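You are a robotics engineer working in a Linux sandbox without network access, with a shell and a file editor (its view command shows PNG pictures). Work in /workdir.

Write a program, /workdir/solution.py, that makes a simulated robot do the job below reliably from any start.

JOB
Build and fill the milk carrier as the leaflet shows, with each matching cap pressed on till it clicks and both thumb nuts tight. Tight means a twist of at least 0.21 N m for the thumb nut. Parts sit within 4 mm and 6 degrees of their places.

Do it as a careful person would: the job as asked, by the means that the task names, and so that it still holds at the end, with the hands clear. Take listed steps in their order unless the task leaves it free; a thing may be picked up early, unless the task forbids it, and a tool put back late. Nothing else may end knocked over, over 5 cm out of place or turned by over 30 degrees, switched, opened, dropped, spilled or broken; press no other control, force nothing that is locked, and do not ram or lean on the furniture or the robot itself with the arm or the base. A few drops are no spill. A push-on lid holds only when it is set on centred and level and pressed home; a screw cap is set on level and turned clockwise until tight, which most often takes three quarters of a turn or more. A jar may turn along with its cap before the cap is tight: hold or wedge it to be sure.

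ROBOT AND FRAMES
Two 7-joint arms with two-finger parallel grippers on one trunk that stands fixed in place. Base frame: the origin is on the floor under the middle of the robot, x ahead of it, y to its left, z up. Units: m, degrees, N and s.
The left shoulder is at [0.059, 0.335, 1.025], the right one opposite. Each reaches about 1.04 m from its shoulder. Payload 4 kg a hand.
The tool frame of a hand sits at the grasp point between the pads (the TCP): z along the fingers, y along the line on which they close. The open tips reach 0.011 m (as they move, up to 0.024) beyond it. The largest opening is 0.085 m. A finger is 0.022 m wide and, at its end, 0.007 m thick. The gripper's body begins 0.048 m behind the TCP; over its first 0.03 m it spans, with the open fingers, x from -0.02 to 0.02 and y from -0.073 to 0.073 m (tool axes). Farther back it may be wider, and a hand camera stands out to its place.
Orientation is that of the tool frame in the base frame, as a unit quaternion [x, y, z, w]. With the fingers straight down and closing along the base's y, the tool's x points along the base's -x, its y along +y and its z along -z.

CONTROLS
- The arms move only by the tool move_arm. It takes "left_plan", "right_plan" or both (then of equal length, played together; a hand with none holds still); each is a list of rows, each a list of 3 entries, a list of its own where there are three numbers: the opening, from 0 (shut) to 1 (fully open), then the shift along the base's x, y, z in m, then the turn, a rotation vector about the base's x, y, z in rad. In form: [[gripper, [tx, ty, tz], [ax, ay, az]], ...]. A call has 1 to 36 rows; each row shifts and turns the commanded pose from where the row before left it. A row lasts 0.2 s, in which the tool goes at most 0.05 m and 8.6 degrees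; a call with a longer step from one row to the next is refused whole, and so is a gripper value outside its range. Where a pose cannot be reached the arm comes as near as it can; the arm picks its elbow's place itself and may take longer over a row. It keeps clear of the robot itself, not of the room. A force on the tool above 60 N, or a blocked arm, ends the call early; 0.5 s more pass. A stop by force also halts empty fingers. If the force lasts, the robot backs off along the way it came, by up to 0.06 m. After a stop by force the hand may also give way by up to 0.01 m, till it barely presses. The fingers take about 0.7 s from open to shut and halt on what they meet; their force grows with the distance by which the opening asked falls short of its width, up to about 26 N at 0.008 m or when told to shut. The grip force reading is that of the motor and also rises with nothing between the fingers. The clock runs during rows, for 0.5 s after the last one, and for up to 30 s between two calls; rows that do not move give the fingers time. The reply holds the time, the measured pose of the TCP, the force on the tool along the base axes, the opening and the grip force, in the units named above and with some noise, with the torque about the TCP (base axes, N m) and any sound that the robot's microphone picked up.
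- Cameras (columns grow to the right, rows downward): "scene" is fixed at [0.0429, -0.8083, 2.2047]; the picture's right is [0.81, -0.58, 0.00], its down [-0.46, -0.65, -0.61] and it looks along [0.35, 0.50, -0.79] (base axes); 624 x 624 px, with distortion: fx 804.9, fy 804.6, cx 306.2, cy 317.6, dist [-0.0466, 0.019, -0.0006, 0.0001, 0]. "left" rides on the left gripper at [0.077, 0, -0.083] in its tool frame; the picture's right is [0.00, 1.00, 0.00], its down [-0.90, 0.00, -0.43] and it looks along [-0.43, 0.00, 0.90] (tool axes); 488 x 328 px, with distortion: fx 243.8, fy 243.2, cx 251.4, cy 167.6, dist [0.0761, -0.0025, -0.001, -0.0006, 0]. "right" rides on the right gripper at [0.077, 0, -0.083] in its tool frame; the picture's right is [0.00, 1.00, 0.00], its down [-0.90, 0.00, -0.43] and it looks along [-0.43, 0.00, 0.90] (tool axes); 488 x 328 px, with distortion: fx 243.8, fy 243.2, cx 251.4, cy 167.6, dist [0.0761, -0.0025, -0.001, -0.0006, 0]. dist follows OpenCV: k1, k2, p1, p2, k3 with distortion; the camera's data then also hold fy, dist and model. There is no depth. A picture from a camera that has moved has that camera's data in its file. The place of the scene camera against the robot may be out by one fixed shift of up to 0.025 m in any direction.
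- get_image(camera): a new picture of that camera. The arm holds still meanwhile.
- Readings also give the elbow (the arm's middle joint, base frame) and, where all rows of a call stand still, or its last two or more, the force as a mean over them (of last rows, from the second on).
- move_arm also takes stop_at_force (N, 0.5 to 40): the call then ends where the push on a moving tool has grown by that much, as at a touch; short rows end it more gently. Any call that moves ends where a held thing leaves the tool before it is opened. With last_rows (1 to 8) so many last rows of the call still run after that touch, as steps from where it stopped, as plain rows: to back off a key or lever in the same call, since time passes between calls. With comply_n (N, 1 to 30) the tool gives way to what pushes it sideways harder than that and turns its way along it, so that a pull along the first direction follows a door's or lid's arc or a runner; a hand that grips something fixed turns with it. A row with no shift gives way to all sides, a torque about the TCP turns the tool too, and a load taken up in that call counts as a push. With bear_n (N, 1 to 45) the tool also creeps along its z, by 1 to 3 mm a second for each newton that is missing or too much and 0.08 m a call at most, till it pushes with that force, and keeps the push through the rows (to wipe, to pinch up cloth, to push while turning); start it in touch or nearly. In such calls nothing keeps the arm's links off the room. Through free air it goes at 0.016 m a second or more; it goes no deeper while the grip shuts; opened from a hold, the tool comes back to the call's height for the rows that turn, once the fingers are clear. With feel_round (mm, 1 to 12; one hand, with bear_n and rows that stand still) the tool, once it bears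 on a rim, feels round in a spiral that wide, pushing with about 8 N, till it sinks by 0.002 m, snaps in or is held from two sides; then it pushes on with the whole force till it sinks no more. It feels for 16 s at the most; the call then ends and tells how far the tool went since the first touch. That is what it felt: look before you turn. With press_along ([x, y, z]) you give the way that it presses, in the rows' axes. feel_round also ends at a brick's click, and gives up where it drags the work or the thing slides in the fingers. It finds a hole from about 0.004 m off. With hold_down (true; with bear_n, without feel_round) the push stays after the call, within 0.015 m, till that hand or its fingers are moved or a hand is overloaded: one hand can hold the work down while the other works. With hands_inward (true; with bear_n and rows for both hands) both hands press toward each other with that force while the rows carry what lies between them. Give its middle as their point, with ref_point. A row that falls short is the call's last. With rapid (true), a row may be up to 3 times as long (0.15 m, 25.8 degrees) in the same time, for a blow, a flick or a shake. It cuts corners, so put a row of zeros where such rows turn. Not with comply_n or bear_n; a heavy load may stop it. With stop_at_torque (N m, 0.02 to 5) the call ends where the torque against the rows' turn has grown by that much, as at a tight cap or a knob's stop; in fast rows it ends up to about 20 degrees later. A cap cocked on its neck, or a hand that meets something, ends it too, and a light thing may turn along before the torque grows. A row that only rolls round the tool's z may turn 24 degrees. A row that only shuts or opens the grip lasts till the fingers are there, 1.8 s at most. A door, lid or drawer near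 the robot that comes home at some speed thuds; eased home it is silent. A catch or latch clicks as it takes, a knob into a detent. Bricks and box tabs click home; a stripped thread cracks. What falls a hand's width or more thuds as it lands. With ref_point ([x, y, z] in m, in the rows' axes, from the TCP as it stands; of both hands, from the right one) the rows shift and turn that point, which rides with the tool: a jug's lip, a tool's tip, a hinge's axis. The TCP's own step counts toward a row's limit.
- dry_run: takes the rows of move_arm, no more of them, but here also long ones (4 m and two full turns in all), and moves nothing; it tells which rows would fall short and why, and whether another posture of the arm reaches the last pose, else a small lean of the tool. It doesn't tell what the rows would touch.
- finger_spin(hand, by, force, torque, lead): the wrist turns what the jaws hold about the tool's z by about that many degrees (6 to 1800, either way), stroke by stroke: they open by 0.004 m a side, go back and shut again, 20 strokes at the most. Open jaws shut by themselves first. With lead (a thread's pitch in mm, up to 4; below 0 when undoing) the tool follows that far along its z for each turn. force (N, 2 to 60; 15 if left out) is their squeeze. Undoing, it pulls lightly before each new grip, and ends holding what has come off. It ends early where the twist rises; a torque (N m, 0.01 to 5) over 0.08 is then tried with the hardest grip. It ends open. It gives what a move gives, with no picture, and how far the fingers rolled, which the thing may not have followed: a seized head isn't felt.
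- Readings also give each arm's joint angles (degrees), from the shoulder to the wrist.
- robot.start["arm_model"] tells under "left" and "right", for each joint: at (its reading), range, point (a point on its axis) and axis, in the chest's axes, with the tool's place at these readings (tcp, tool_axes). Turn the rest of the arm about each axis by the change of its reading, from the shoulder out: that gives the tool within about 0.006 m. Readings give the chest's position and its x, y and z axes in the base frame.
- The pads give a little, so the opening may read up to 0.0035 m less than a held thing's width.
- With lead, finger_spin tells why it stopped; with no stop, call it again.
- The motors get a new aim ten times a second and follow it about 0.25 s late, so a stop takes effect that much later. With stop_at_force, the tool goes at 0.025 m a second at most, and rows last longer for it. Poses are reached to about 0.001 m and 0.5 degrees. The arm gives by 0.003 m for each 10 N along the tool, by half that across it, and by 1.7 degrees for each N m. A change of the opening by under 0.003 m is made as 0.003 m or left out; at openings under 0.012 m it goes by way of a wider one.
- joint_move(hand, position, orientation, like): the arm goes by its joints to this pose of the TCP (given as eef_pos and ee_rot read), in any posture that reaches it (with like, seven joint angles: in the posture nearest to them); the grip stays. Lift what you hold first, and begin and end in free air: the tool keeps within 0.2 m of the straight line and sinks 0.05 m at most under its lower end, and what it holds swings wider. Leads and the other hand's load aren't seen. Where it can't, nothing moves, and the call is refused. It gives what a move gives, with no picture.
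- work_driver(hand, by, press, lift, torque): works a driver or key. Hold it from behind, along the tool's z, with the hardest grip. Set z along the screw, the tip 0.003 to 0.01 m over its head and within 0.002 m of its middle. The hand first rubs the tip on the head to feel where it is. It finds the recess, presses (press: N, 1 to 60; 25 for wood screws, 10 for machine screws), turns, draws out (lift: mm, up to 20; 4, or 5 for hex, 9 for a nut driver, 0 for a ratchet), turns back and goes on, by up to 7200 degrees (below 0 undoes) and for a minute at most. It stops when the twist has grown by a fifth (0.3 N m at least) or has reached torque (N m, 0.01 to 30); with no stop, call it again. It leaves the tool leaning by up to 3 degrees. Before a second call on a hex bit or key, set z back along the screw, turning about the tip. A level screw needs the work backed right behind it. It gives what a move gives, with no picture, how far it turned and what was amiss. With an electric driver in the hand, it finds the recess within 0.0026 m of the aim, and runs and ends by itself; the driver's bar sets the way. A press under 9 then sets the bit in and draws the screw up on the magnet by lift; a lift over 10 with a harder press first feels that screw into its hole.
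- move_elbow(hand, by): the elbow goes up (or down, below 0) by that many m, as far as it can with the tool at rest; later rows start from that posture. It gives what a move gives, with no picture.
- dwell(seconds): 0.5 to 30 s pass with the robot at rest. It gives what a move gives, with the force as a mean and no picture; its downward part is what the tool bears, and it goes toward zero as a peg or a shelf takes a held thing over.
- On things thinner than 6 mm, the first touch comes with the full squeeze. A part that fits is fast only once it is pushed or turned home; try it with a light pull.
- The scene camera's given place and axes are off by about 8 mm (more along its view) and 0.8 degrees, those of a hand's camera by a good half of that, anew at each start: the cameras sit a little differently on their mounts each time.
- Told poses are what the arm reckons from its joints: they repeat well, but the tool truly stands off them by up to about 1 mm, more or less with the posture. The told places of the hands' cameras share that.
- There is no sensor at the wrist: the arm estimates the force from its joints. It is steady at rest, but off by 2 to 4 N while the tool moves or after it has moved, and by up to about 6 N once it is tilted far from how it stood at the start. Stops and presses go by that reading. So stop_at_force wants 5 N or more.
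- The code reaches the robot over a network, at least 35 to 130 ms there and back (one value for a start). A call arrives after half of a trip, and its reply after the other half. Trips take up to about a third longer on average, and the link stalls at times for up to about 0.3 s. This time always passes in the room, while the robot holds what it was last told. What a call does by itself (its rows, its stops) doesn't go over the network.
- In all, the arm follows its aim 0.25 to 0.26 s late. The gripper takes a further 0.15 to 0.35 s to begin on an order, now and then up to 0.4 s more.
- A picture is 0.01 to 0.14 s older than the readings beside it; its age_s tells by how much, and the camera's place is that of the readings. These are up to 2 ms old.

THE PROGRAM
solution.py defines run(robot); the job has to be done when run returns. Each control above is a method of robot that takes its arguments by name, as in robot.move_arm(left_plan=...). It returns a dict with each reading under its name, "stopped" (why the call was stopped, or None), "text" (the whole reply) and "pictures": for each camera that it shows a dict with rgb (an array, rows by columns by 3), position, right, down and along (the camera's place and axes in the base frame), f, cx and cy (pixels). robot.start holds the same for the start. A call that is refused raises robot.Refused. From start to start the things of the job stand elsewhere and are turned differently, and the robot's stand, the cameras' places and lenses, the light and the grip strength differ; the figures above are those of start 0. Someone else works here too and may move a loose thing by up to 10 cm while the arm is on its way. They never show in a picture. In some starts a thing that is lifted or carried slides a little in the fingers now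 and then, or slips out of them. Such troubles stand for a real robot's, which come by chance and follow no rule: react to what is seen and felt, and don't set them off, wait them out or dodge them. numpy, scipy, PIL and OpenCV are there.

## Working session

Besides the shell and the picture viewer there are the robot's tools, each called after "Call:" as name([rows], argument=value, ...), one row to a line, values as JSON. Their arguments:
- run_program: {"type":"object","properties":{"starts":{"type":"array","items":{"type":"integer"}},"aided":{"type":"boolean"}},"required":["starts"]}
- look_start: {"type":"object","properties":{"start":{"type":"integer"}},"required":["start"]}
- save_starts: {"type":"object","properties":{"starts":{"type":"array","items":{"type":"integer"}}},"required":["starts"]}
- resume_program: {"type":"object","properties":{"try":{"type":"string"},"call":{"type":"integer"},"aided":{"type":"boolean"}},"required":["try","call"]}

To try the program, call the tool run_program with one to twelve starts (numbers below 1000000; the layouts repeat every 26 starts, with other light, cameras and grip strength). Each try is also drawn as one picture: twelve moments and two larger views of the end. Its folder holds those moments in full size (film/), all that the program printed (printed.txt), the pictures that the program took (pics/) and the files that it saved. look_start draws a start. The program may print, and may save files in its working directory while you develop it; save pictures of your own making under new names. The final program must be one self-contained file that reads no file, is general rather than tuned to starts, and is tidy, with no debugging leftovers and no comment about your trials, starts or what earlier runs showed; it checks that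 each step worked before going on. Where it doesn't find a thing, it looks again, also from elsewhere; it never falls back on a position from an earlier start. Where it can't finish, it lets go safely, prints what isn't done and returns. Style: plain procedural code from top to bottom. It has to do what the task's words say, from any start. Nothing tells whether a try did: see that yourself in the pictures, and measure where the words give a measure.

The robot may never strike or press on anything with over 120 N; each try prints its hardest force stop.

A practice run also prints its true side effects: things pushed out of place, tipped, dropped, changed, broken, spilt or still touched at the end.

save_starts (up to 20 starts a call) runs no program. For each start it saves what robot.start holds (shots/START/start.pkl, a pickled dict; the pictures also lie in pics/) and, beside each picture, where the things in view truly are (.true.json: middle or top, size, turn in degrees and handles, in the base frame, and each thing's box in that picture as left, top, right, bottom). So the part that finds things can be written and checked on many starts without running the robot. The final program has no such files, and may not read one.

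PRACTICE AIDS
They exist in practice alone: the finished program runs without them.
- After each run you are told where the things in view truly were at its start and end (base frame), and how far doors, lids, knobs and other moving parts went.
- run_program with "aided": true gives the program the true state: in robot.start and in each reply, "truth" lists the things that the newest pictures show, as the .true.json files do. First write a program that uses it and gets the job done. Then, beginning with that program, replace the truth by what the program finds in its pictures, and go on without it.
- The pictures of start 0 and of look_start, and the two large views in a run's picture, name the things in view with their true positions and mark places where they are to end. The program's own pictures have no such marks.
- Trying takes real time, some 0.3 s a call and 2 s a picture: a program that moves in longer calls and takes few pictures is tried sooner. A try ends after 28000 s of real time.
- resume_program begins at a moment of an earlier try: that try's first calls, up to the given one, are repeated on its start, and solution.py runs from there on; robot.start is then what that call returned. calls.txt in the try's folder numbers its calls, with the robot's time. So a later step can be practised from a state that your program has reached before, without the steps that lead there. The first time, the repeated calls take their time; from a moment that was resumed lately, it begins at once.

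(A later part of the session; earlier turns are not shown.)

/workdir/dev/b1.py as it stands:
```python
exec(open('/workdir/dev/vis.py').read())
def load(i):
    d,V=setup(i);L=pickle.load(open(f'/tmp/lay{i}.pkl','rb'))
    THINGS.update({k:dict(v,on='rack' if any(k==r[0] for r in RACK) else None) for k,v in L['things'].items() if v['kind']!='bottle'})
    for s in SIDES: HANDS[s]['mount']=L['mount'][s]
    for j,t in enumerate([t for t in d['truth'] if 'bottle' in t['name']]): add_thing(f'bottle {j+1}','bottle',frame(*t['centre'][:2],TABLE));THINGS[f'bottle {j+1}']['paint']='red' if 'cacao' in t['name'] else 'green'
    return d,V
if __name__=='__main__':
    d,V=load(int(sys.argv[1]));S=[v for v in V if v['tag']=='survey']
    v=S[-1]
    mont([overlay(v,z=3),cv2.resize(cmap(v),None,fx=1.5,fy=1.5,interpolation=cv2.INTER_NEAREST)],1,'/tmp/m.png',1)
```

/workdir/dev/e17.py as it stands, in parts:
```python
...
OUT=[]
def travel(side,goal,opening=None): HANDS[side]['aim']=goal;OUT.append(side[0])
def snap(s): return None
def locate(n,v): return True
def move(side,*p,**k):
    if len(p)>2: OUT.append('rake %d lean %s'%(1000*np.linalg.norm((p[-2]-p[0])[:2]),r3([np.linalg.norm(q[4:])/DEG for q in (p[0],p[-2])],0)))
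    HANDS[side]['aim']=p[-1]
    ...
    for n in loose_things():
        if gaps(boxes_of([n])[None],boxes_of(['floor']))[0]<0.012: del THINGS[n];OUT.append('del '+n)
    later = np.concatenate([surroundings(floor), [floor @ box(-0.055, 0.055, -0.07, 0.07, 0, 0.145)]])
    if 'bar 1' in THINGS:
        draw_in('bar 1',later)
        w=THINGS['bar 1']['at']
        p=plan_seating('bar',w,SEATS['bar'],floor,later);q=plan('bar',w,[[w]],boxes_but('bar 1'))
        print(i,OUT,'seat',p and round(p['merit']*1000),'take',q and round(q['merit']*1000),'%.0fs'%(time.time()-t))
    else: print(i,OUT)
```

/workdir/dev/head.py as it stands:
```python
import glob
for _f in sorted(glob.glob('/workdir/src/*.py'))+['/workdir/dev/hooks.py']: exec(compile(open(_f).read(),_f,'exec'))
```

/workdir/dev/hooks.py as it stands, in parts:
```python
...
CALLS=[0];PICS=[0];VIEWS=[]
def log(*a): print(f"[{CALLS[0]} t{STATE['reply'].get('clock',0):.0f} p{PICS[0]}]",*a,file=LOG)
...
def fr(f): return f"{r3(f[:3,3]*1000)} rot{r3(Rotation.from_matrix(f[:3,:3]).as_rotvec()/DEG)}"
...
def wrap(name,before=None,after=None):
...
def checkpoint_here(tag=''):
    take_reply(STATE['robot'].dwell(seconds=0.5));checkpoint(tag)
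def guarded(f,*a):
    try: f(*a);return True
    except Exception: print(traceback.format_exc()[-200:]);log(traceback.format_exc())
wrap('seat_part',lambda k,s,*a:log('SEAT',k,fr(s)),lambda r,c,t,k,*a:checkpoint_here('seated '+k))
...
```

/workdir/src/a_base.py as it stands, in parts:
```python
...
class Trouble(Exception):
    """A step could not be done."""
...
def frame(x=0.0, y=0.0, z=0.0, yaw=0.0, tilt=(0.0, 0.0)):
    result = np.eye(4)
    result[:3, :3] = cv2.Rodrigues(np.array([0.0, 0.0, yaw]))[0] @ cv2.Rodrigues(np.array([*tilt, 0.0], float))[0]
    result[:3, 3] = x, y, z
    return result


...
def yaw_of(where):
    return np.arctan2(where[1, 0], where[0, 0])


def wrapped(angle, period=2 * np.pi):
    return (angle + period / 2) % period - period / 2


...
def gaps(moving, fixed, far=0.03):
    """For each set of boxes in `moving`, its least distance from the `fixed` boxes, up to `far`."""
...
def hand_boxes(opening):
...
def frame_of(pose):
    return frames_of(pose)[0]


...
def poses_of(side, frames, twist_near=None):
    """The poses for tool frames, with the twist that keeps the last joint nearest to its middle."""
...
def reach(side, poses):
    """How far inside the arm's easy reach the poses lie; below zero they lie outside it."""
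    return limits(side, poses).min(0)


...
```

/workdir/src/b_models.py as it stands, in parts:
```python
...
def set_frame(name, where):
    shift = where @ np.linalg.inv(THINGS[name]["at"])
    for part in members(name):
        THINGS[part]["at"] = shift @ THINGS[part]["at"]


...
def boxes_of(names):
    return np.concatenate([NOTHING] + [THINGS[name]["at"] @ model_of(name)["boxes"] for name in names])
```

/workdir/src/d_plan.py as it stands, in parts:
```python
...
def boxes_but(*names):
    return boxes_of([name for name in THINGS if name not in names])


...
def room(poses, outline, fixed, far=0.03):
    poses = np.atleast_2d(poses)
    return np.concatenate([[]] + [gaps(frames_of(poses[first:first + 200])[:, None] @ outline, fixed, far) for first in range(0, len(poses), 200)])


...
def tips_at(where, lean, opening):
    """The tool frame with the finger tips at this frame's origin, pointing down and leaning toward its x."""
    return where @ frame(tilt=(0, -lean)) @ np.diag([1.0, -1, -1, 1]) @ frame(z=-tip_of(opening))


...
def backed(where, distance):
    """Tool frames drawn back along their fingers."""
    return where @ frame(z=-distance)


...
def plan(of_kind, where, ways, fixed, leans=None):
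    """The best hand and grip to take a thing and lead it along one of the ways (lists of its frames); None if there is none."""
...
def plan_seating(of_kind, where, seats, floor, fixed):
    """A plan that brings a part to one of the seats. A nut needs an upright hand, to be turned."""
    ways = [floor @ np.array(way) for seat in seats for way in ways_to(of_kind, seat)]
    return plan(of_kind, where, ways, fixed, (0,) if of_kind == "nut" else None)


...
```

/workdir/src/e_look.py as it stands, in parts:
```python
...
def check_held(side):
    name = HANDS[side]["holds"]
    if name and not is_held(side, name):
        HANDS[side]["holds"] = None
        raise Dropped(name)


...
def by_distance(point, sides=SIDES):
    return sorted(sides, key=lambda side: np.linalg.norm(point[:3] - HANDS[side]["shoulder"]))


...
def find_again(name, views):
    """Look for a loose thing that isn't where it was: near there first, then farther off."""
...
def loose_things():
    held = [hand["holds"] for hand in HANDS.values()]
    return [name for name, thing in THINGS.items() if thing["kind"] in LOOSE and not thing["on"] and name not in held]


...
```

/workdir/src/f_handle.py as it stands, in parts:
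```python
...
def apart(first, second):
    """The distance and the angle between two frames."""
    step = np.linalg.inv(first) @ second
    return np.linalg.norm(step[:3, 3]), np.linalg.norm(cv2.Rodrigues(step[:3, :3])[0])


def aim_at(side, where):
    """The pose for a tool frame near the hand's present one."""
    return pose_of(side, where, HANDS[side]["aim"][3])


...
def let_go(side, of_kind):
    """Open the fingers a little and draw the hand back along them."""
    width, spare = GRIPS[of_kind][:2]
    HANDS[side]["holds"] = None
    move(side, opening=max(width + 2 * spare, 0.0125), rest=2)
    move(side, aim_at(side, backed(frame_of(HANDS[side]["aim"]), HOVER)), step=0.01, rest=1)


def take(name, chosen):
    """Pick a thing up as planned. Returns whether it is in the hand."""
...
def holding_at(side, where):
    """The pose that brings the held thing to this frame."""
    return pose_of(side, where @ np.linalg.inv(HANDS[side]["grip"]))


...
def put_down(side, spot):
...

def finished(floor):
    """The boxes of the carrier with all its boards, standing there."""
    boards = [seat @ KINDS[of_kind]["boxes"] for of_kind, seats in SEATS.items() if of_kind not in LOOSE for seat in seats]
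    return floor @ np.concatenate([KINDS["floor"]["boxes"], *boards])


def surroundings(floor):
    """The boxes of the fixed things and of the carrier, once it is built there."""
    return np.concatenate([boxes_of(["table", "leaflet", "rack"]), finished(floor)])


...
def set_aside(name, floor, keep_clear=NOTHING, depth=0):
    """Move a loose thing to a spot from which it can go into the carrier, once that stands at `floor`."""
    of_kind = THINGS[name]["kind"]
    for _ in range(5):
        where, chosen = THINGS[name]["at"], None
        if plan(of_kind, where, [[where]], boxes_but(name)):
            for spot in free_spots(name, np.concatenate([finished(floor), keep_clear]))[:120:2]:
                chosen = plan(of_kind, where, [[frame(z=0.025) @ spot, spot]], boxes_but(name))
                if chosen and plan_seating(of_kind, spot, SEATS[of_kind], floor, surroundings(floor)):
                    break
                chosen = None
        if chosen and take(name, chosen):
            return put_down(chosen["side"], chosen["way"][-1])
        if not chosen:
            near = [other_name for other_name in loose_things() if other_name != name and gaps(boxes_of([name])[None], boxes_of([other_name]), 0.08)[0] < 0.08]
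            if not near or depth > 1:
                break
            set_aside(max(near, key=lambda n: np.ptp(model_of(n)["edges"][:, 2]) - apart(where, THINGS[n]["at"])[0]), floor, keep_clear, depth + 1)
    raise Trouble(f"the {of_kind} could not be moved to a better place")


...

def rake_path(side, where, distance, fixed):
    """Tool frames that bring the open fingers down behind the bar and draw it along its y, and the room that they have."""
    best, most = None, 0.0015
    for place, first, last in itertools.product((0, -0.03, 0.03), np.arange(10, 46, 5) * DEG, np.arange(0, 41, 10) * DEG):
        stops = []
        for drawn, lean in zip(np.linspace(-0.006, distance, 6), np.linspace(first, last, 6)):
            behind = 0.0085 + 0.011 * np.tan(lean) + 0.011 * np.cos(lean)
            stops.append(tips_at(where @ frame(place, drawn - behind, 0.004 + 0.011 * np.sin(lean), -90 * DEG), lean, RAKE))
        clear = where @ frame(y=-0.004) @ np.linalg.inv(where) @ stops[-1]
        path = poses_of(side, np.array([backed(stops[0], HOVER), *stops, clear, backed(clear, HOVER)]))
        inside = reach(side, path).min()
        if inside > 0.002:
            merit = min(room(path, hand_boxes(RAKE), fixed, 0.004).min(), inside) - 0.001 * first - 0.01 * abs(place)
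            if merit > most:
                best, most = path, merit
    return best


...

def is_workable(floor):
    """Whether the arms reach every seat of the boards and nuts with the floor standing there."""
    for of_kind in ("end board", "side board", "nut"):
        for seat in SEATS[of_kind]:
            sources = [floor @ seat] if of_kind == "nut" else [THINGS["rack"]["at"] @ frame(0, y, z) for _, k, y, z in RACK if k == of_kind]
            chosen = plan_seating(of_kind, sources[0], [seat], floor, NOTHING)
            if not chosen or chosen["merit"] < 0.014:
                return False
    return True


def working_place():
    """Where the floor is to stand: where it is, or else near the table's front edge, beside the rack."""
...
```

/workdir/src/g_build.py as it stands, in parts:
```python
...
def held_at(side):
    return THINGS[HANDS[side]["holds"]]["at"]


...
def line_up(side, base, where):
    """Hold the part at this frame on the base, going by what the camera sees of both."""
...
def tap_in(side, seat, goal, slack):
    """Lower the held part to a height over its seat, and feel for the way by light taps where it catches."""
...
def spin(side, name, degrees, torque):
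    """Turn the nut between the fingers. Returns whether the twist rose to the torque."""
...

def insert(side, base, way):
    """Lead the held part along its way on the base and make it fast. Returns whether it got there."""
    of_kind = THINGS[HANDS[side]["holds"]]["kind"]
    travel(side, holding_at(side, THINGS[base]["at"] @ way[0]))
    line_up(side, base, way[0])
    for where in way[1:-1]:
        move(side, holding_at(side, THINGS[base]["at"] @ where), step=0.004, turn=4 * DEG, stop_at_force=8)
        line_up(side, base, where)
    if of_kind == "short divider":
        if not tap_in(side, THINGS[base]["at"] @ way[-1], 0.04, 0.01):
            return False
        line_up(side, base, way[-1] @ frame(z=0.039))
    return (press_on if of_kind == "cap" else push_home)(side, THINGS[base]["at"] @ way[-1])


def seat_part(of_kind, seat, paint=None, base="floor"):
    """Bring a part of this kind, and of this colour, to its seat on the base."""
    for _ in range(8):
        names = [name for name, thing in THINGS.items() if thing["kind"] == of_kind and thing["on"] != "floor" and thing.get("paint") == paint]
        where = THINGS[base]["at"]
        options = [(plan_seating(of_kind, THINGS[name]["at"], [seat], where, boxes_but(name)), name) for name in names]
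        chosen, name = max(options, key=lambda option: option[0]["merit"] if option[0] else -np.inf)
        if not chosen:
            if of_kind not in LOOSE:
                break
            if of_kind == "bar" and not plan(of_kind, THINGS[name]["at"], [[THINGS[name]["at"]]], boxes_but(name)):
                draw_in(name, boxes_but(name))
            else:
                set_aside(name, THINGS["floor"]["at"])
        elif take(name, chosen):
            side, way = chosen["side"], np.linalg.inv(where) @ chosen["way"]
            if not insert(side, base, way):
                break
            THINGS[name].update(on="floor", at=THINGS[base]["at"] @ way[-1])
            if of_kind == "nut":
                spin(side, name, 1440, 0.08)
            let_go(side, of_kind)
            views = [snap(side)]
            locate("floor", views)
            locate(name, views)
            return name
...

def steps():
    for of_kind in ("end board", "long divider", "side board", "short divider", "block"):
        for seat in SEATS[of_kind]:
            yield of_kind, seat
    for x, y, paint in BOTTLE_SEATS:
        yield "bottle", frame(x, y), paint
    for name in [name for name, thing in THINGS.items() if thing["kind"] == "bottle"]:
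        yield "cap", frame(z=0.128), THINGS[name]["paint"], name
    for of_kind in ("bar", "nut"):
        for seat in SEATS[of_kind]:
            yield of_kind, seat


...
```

View /tmp/m.png

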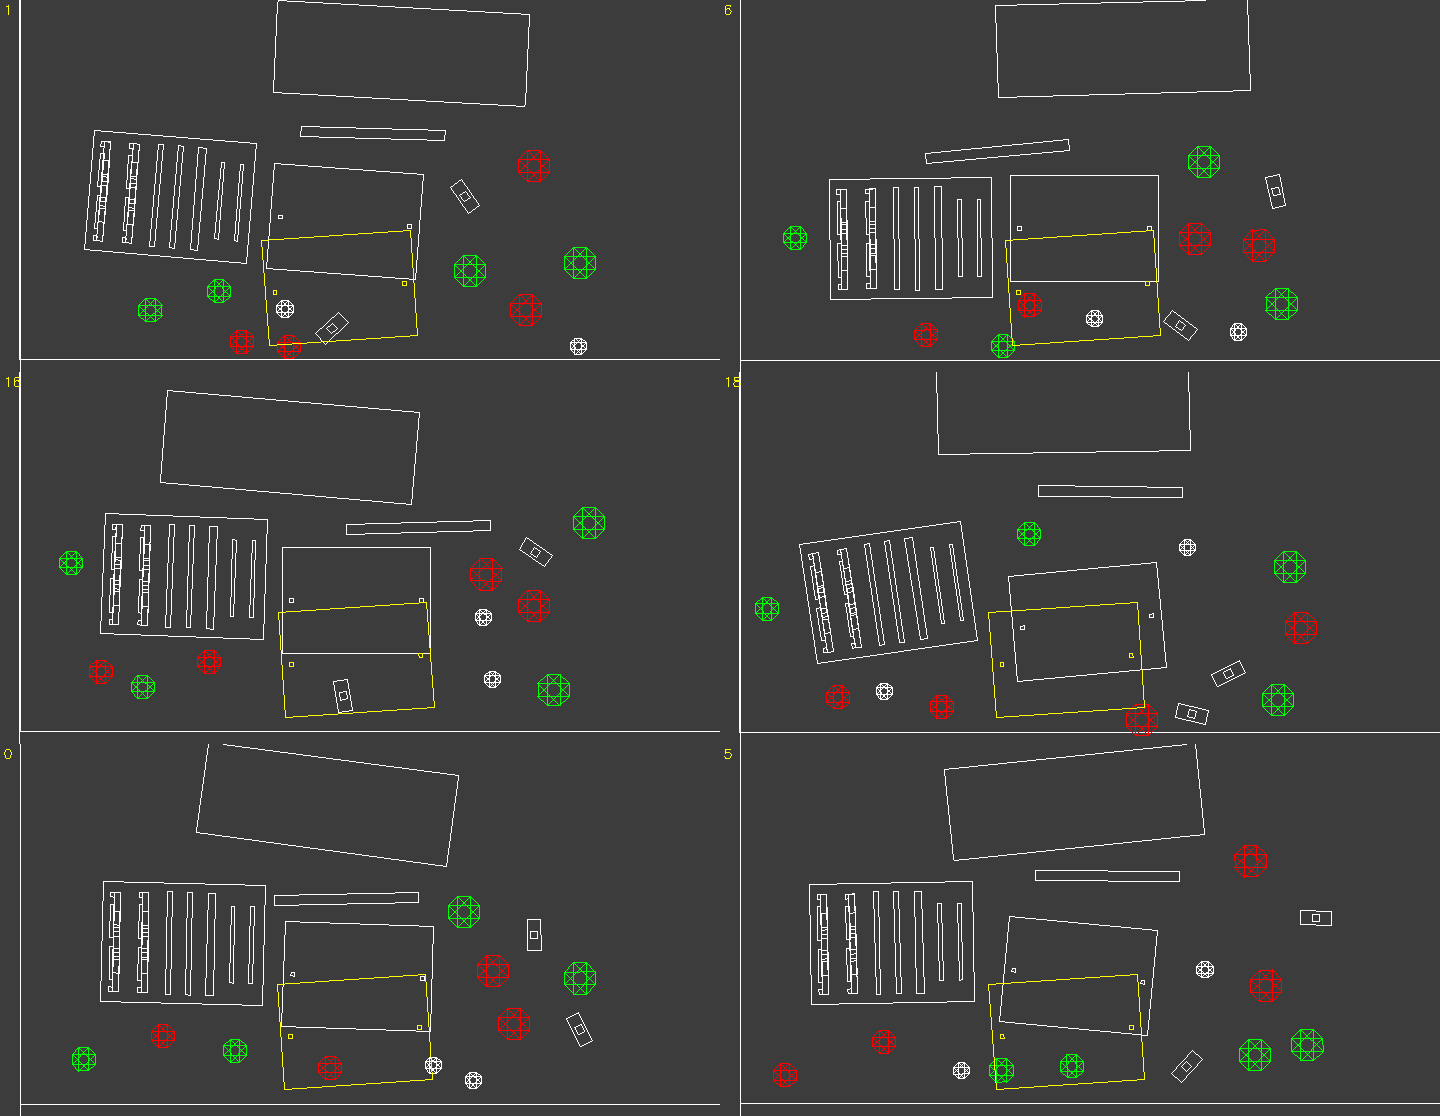

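```bash
cd /workdir && export OMP_NUM_THREADS=1 && python - <<'E'
p='src/f_handle.py';s=open(p).read()
a=s.index("def rake_path(");b=s.index("def is_workable(")
s=s[:a]+'''def drawn(where, pivot, distance):
    """The bar's frame once its middle is drawn so far along its y, about a pivot on its axis."""
    return where @ frame(pivot) @ frame(yaw=-distance / pivot) @ frame(-pivot)


def rake_path(side, frames, fixed):
    """Poses that bring the open fingers down behind the bar and draw it through the frames; None if there is no room."""
    best, most = None, 0.0015
    frames = [frames[0] @ frame(y=-0.006), *frames, frames[-1] @ frame(y=-0.004)]
    for place, first, last in itertools.product((0, -0.02, 0.02), np.arange(10, 46, 5) * DEG, np.arange(0, 41, 10) * DEG):
        stops = []
        for where, lean in zip(frames, (first, *np.linspace(first, last, len(frames) - 2), last)):
            behind = 0.0085 + 0.011 * np.tan(lean) + 0.011 * np.cos(lean)
            stops.append(tips_at(where @ frame(place, -behind, 0.004 + 0.011 * np.sin(lean), -90 * DEG), lean, RAKE))
        path = poses_of(side, np.array([backed(stops[0], HOVER), *stops, backed(stops[-1], HOVER)]))
        inside = reach(side, path).min()
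        if inside > 0.002:
            merit = min(room(path, hand_boxes(RAKE), fixed, 0.004).min(), inside) - 0.001 * first - 0.01 * abs(place)
            if merit > most:
                best, most = path, merit
    return best


def ease_of_bar(where, later):
    """How well the bar can be taken from there."""
    chosen = plan_seating("bar", where, SEATS["bar"], THINGS["floor"]["at"], later) or plan("bar", where, [[where]], later)
    return chosen["merit"] if chosen else -1.0


def draw_in(name, later):
    """Where the bar lies too far off to be taken, draw it nearer with the open fingers."""
    for _ in range(6):
        if THINGS[name]["at"][:2, 1] @ THINGS[name]["at"][:2, 3] > 0:
            THINGS[name]["at"] = THINGS[name]["at"] @ frame(yaw=np.pi)
        where, options = THINGS[name]["at"], []
        present = ease_of_bar(where, later)
        if present > 0.01:
            return
        for pivot in (10, 0.25, -0.25, 0.12, -0.12):
            for distance in np.arange(0.015, min(0.2, 0.6 * abs(pivot)), 0.015):
                frames = np.array([drawn(where, pivot, part) for part in np.linspace(0, distance, 6)])
                swept = frames @ KINDS["bar"]["boxes"][0]
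                if gaps(swept[None, -1:], later[2:])[0] < 0.008:
                    break
                in_way = [each for each in loose_things() if each != name and gaps(boxes_of([each])[None], swept)[0] < 0.012]
                ease = ease_of_bar(frames[-1], later)
                options.append((ease - 0.02 * distance - 0.003 * len(in_way), frames, swept, in_way))
                if ease > 0.015:
                    break
        for merit, frames, swept, in_way in sorted(options, key=lambda option: -option[0])[:12]:
            if merit < present + 0.002 and present > 0:
                return
            paths = {side: rake_path(side, frames, boxes_but(name, *in_way)) for side in STATE["sides"]}
            side = next((side for side in by_distance(frames[-1, :3, 3], paths) if paths[side] is not None), None)
            if side:
                break
        else:
            return
        if in_way:
            set_aside(in_way[0], THINGS["floor"]["at"], swept)
            continue
        travel(side, paths[side][0], RAKE)
        views = [snap(side)]
        if locate(name, views) and apart(where, THINGS[name]["at"])[0] < 0.004:
            move(side, *paths[side][1:-1], step=0.005, turn=3 * DEG, stop_at_force=10)
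            move(side, aim_at(side, backed(frame_of(HANDS[side]["aim"]), HOVER)), step=0.01, rest=1)
            THINGS[name]["at"], views = frames[-1], [snap(side)]
        if not locate(name, views):
            find_again(name, views)


'''+s[b:]
open(p,'w').write(s)
p='dev/e17.py';s=open(p).read()
s=s.replace("def snap(s)","def set_aside(n,*a): OUT.append('ASIDE '+n);del THINGS[n]\ndef snap(s)").replace("del THINGS[n];OUT.append('del '+n)","del THINGS[n]").replace("print(i,OUT,'seat'","print(i,OUT,round(wrapped(yaw_of(w)-yaw_of(w0),np.pi)/DEG),'seat'").replace("        draw_in(","        w0=THINGS['bar 1']['at'];draw_in(")
open(p,'w').write(s)
E
(python dev/e17.py 0 1 2 3 4 5 6 7 8 9 10 11 12 > /tmp/a.txt 2>&1 & python dev/e17.py 13 14 15 16 17 18 19 20 21 22 23 24 25 > /tmp/b.txt 2>&1; wait); cat /tmp/a.txt /tmp/b.txt
```

```text
0 ['l', 'rake 36 lean [30.0, 30.0]'] 14 seat 16 take 12 5s
1 ['r', 'rake 50 lean [35.0, 30.0]'] -21 seat 16 take 12 5s
2 ['r', 'rake 50 lean [35.0, 30.0]'] -21 seat 16 take 12 6s
3 ['r', 'rake 36 lean [35.0, 40.0]'] -14 seat 16 take 12 4s
4 ['r', 'rake 51 lean [30.0, 30.0]'] 21 seat 16 take 12 5s
5 ['l', 'rake 50 lean [40.0, 30.0]'] -21 seat 16 take 12 5s
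6 ['l', 'rake 20 lean [25.0, 20.0]'] 0 seat None take None 3s
7 ['r', 'rake 81 lean [25.0, 40.0]'] -17 seat 17 take 13 6s
8 [] 0 seat 18 take 14 3s
9 ['l', 'rake 35 lean [35.0, 30.0]'] 14 seat 16 take 12 5s
10 ['r', 'rake 51 lean [30.0, 30.0]'] -21 seat 16 take 12 6s
11 ['l', 'rake 35 lean [35.0, 30.0]'] 7 seat 16 take 12 4s
12 [] 0 seat 11 take 14 3s
13 ['r', 'rake 65 lean [30.0, 30.0]'] 29 seat 16 take 12 5s
14 ['r', 'rake 21 lean [30.0, 30.0]'] -7 seat 16 take 12 3s
15 [] 0 seat 19 take 14 2s
16 ['ASIDE bottle 2', 'r', 'rake 79 lean [20.0, 10.0]'] 0 seat 18 take 14 9s
17 ['l', 'rake 37 lean [20.0, 40.0]'] 7 seat 16 take 12 4s
18 ['ASIDE nut 2', 'r', 'rake 50 lean [35.0, 30.0]'] -21 seat 15 take 11 12s
19 [] 0 seat 18 take 14 3s
20 ['l', 'rake 36 lean [35.0, 40.0]'] 14 seat 16 take 12 5s
21 ['l', 'rake 50 lean [25.0, 20.0]'] 21 seat 16 take 12 6s
22 [] 0 seat 18 take 14 3s
23 [] 0 seat 18 take 14 3s
24 ['l', 'rake 51 lean [30.0, 30.0]'] -21 seat 16 take 12 3s
25 [] 0 seat 17 take 15 3s
```

```bash
cd /workdir && export OMP_NUM_THREADS=1 && cat > /tmp/t.py <<'E'
exec(open('/workdir/dev/b1.py').read().split("if __name__")[0])
d,V=load(6);STATE['sides']=SIDES
goal=working_place();set_frame('floor',goal);floor=goal
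later = np.concatenate([surroundings(floor), [floor @ box(-0.055, 0.055, -0.07, 0.07, 0, 0.145)]])
w=THINGS['bar 1']['at']
if w[:2,1]@w[:2,3]>0: w=w@frame(yaw=np.pi)
print(w)
for places in (np.arange(-0.06, 0.061, 0.02),np.arange(-0.1, 0.101, 0.02)):
  GRIPS['bar']=(0.017,0.004,0.003,places,LEANS,0.012)
  for pivot in (10,.25,-.25,.12,-.12):
    o=[]
    for dist in np.arange(0,0.1,0.01):
        f=drawn(w,pivot,dist);g=gaps((f@KINDS['bar']['boxes'])[None],later[2:])[0]
        o.append((round(g*1000),round(ease_of_bar(f,later)*1000)))
        if g<0: break
    print(pivot,o)
E
python /tmp/t.py
```

```text
[[-0.0925 -0.9957  0.      0.8318]
 [ 0.9957 -0.0925  0.      0.1141]
 [ 0.      0.      1.      0.74  ]
 [ 0.      0.      0.      1.    ]]
10 [(24, -1000), (15, -1000), (5, -1000), (-5, 10)]
0.25 [(24, -1000), (19, -1000), (14, -1000), (5, -1000), (-5, 7)]
-0.25 [(24, -1000), (10, -1000), (-5, 12)]
0.12 [(24, -1000), (24, -1000), (15, -1000), (6, 11), (-4, 14)]
-0.12 [(24, -1000), (5, 11), (-15, 14)]
10 [(24, -1000), (15, -1000), (5, -1000), (-5, 10)]
0.25 [(24, -1000), (19, -1000), (14, -1000), (5, -1000), (-5, 7)]
-0.25 [(24, -1000), (10, -1000), (-5, 12)]
0.12 [(24, -1000), (24, -1000), (15, -1000), (6, 11), (-4, 14)]
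-0.12 [(24, -1000), (5, 11), (-15, 14)]
```

```bash
cd /workdir && export OMP_NUM_THREADS=1 && python - <<'E'
p='src/f_handle.py';s=open(p).read()
s=s.replace("np.arange(0.015, min(0.2, 0.6 * abs(pivot)), 0.015)","np.arange(0.01, min(0.2, 0.6 * abs(pivot)), 0.01)").replace("later[2:])[0] < 0.008","later[2:])[0] < 0.004")
s=s.replace('''        if chosen and take(name, chosen):
            return put_down(chosen["side"], chosen["way"][-1])
        if not chosen:
''','''        try:
            if chosen and take(name, chosen):
                return put_down(chosen["side"], chosen["way"][-1])
        except Dropped:
            recover(name, chosen["side"])
        if not chosen:
''')
s=s.replace('''def finished(floor):''','''def recover(name, side):
    """Find a thing again that has left the fingers."""
    let_go(side, THINGS[name]["kind"])
    if THINGS[name]["kind"] not in LOOSE:
        raise Trouble(f"the {THINGS[name]['kind']} fell")
    find_again(name, [snap(side)])


def finished(floor):''')
open(p,'w').write(s)

p='src/g_build.py';s=open(p).read()
a=s.index("def insert(");b=s.index("def steps(")
s=s[:a]+'''def insert(side, base, way):
    """Lead the held part along its way on the base and make it fast. Returns whether it got there."""
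    of_kind = THINGS[HANDS[side]["holds"]]["kind"]
    line_up(side, base, way[0])
    for where in way[1:-1]:
        move(side, holding_at(side, THINGS[base]["at"] @ where), step=0.004, turn=4 * DEG, stop_at_force=8)
        check_held(side)
        line_up(side, base, where)
    if of_kind == "short divider":
        if not tap_in(side, THINGS[base]["at"] @ way[-1], 0.04, 0.01):
            return False
        line_up(side, base, way[-1] @ frame(z=0.039))
    return (press_on if of_kind == "cap" else push_home)(side, THINGS[base]["at"] @ way[-1])


def withdraw(side, base, way):
    """Lift the held part back along its way."""
    for where in THINGS[base]["at"] @ way[-2::-1]:
        if where[2, 3] > held_at(side)[2, 3]:
            move(side, HANDS[side]["aim"] + UP * (where - held_at(side))[2, 3], step=0.004, stop_at_force=25)
            move(side, holding_at(side, where), step=0.004, turn=4 * DEG, stop_at_force=8)
    check_held(side)


def bring(name, side, base, way):
    """Put the held part in its place and let it go. Returns whether it is there."""
    of_kind = THINGS[name]["kind"]
    travel(side, holding_at(side, THINGS[base]["at"] @ way[0]))
    for _ in range(3):
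        if insert(side, base, way):
            THINGS[name].update(on="floor", at=THINGS[base]["at"] @ way[-1])
            if of_kind == "nut":
                spin(side, name, 1440, 0.08)
            let_go(side, of_kind)
            views = [snap(side)]
            locate("floor", views)
            locate(name, views)
            return True
        withdraw(side, base, way)
    raise Trouble(f"the {of_kind} would not go in")


def seat_part(of_kind, seat, paint=None, base="floor"):
    """Bring a part of this kind, and of this colour, to its seat on the base."""
    for _ in range(10):
        names = [name for name, thing in THINGS.items() if thing["kind"] == of_kind and thing["on"] != "floor" and thing.get("paint") == paint]
        where = THINGS[base]["at"]
        options = [(plan_seating(of_kind, THINGS[name]["at"], [seat], where, boxes_but(name)), name) for name in names]
        chosen, name = max(options, key=lambda option: option[0]["merit"] if option[0] else -np.inf)
        try:
            if chosen:
                if take(name, chosen) and bring(name, chosen["side"], base, np.linalg.inv(where) @ chosen["way"]):
                    return name
            elif of_kind not in LOOSE:
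                break
            elif of_kind == "bar" and not plan(of_kind, THINGS[name]["at"], [[THINGS[name]["at"]]], boxes_but(name)):
                draw_in(name, boxes_but(name))
            else:
                set_aside(name, THINGS["floor"]["at"])
        except Dropped:
            recover(name, chosen["side"])
    raise Trouble(f"the {of_kind} could not be seated")


'''+s[b:]
open(p,'w').write(s)
p='dev/hooks.py';s=open(p).read()
s+='''
def _rec(name,side):
    log('DROPPED',name,fr(THINGS[name]['at']),'floor',fr(THINGS['floor']['at']),STATE['reply'].get('heard'));print('DROP',name,CALLS[0]);checkpoint_here('dropped');snap('scene');snap(side)
wrap('recover',_rec)
wrap('withdraw',lambda *a:(log('WITHDRAW'),print('WD',CALLS[0])))
wrap('find_again',lambda n,*a:print('FA',n,CALLS[0]))
'''
s=s.replace("def guarded(f,*a):\n    try: f(*a);return True\n    except Exception: print(traceback.format_exc()[-200:]);log(traceback.format_exc())","def guarded(f,*a):\n    try: f(*a);return True\n    except Exception: print(traceback.format_exc()[-80:]);log(traceback.format_exc());checkpoint_here('failed');snap('scene')")
open(p,'w').write(s)
E
python dev/e17.py 6 16
```

```text
6 ['l', 'rake 15 lean [25.0, 20.0]'] 5 seat 11 take None 3s
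16 ['r', 'rake 64 lean [20.0, 10.0]'] 29 seat 17 take 13 7s
```

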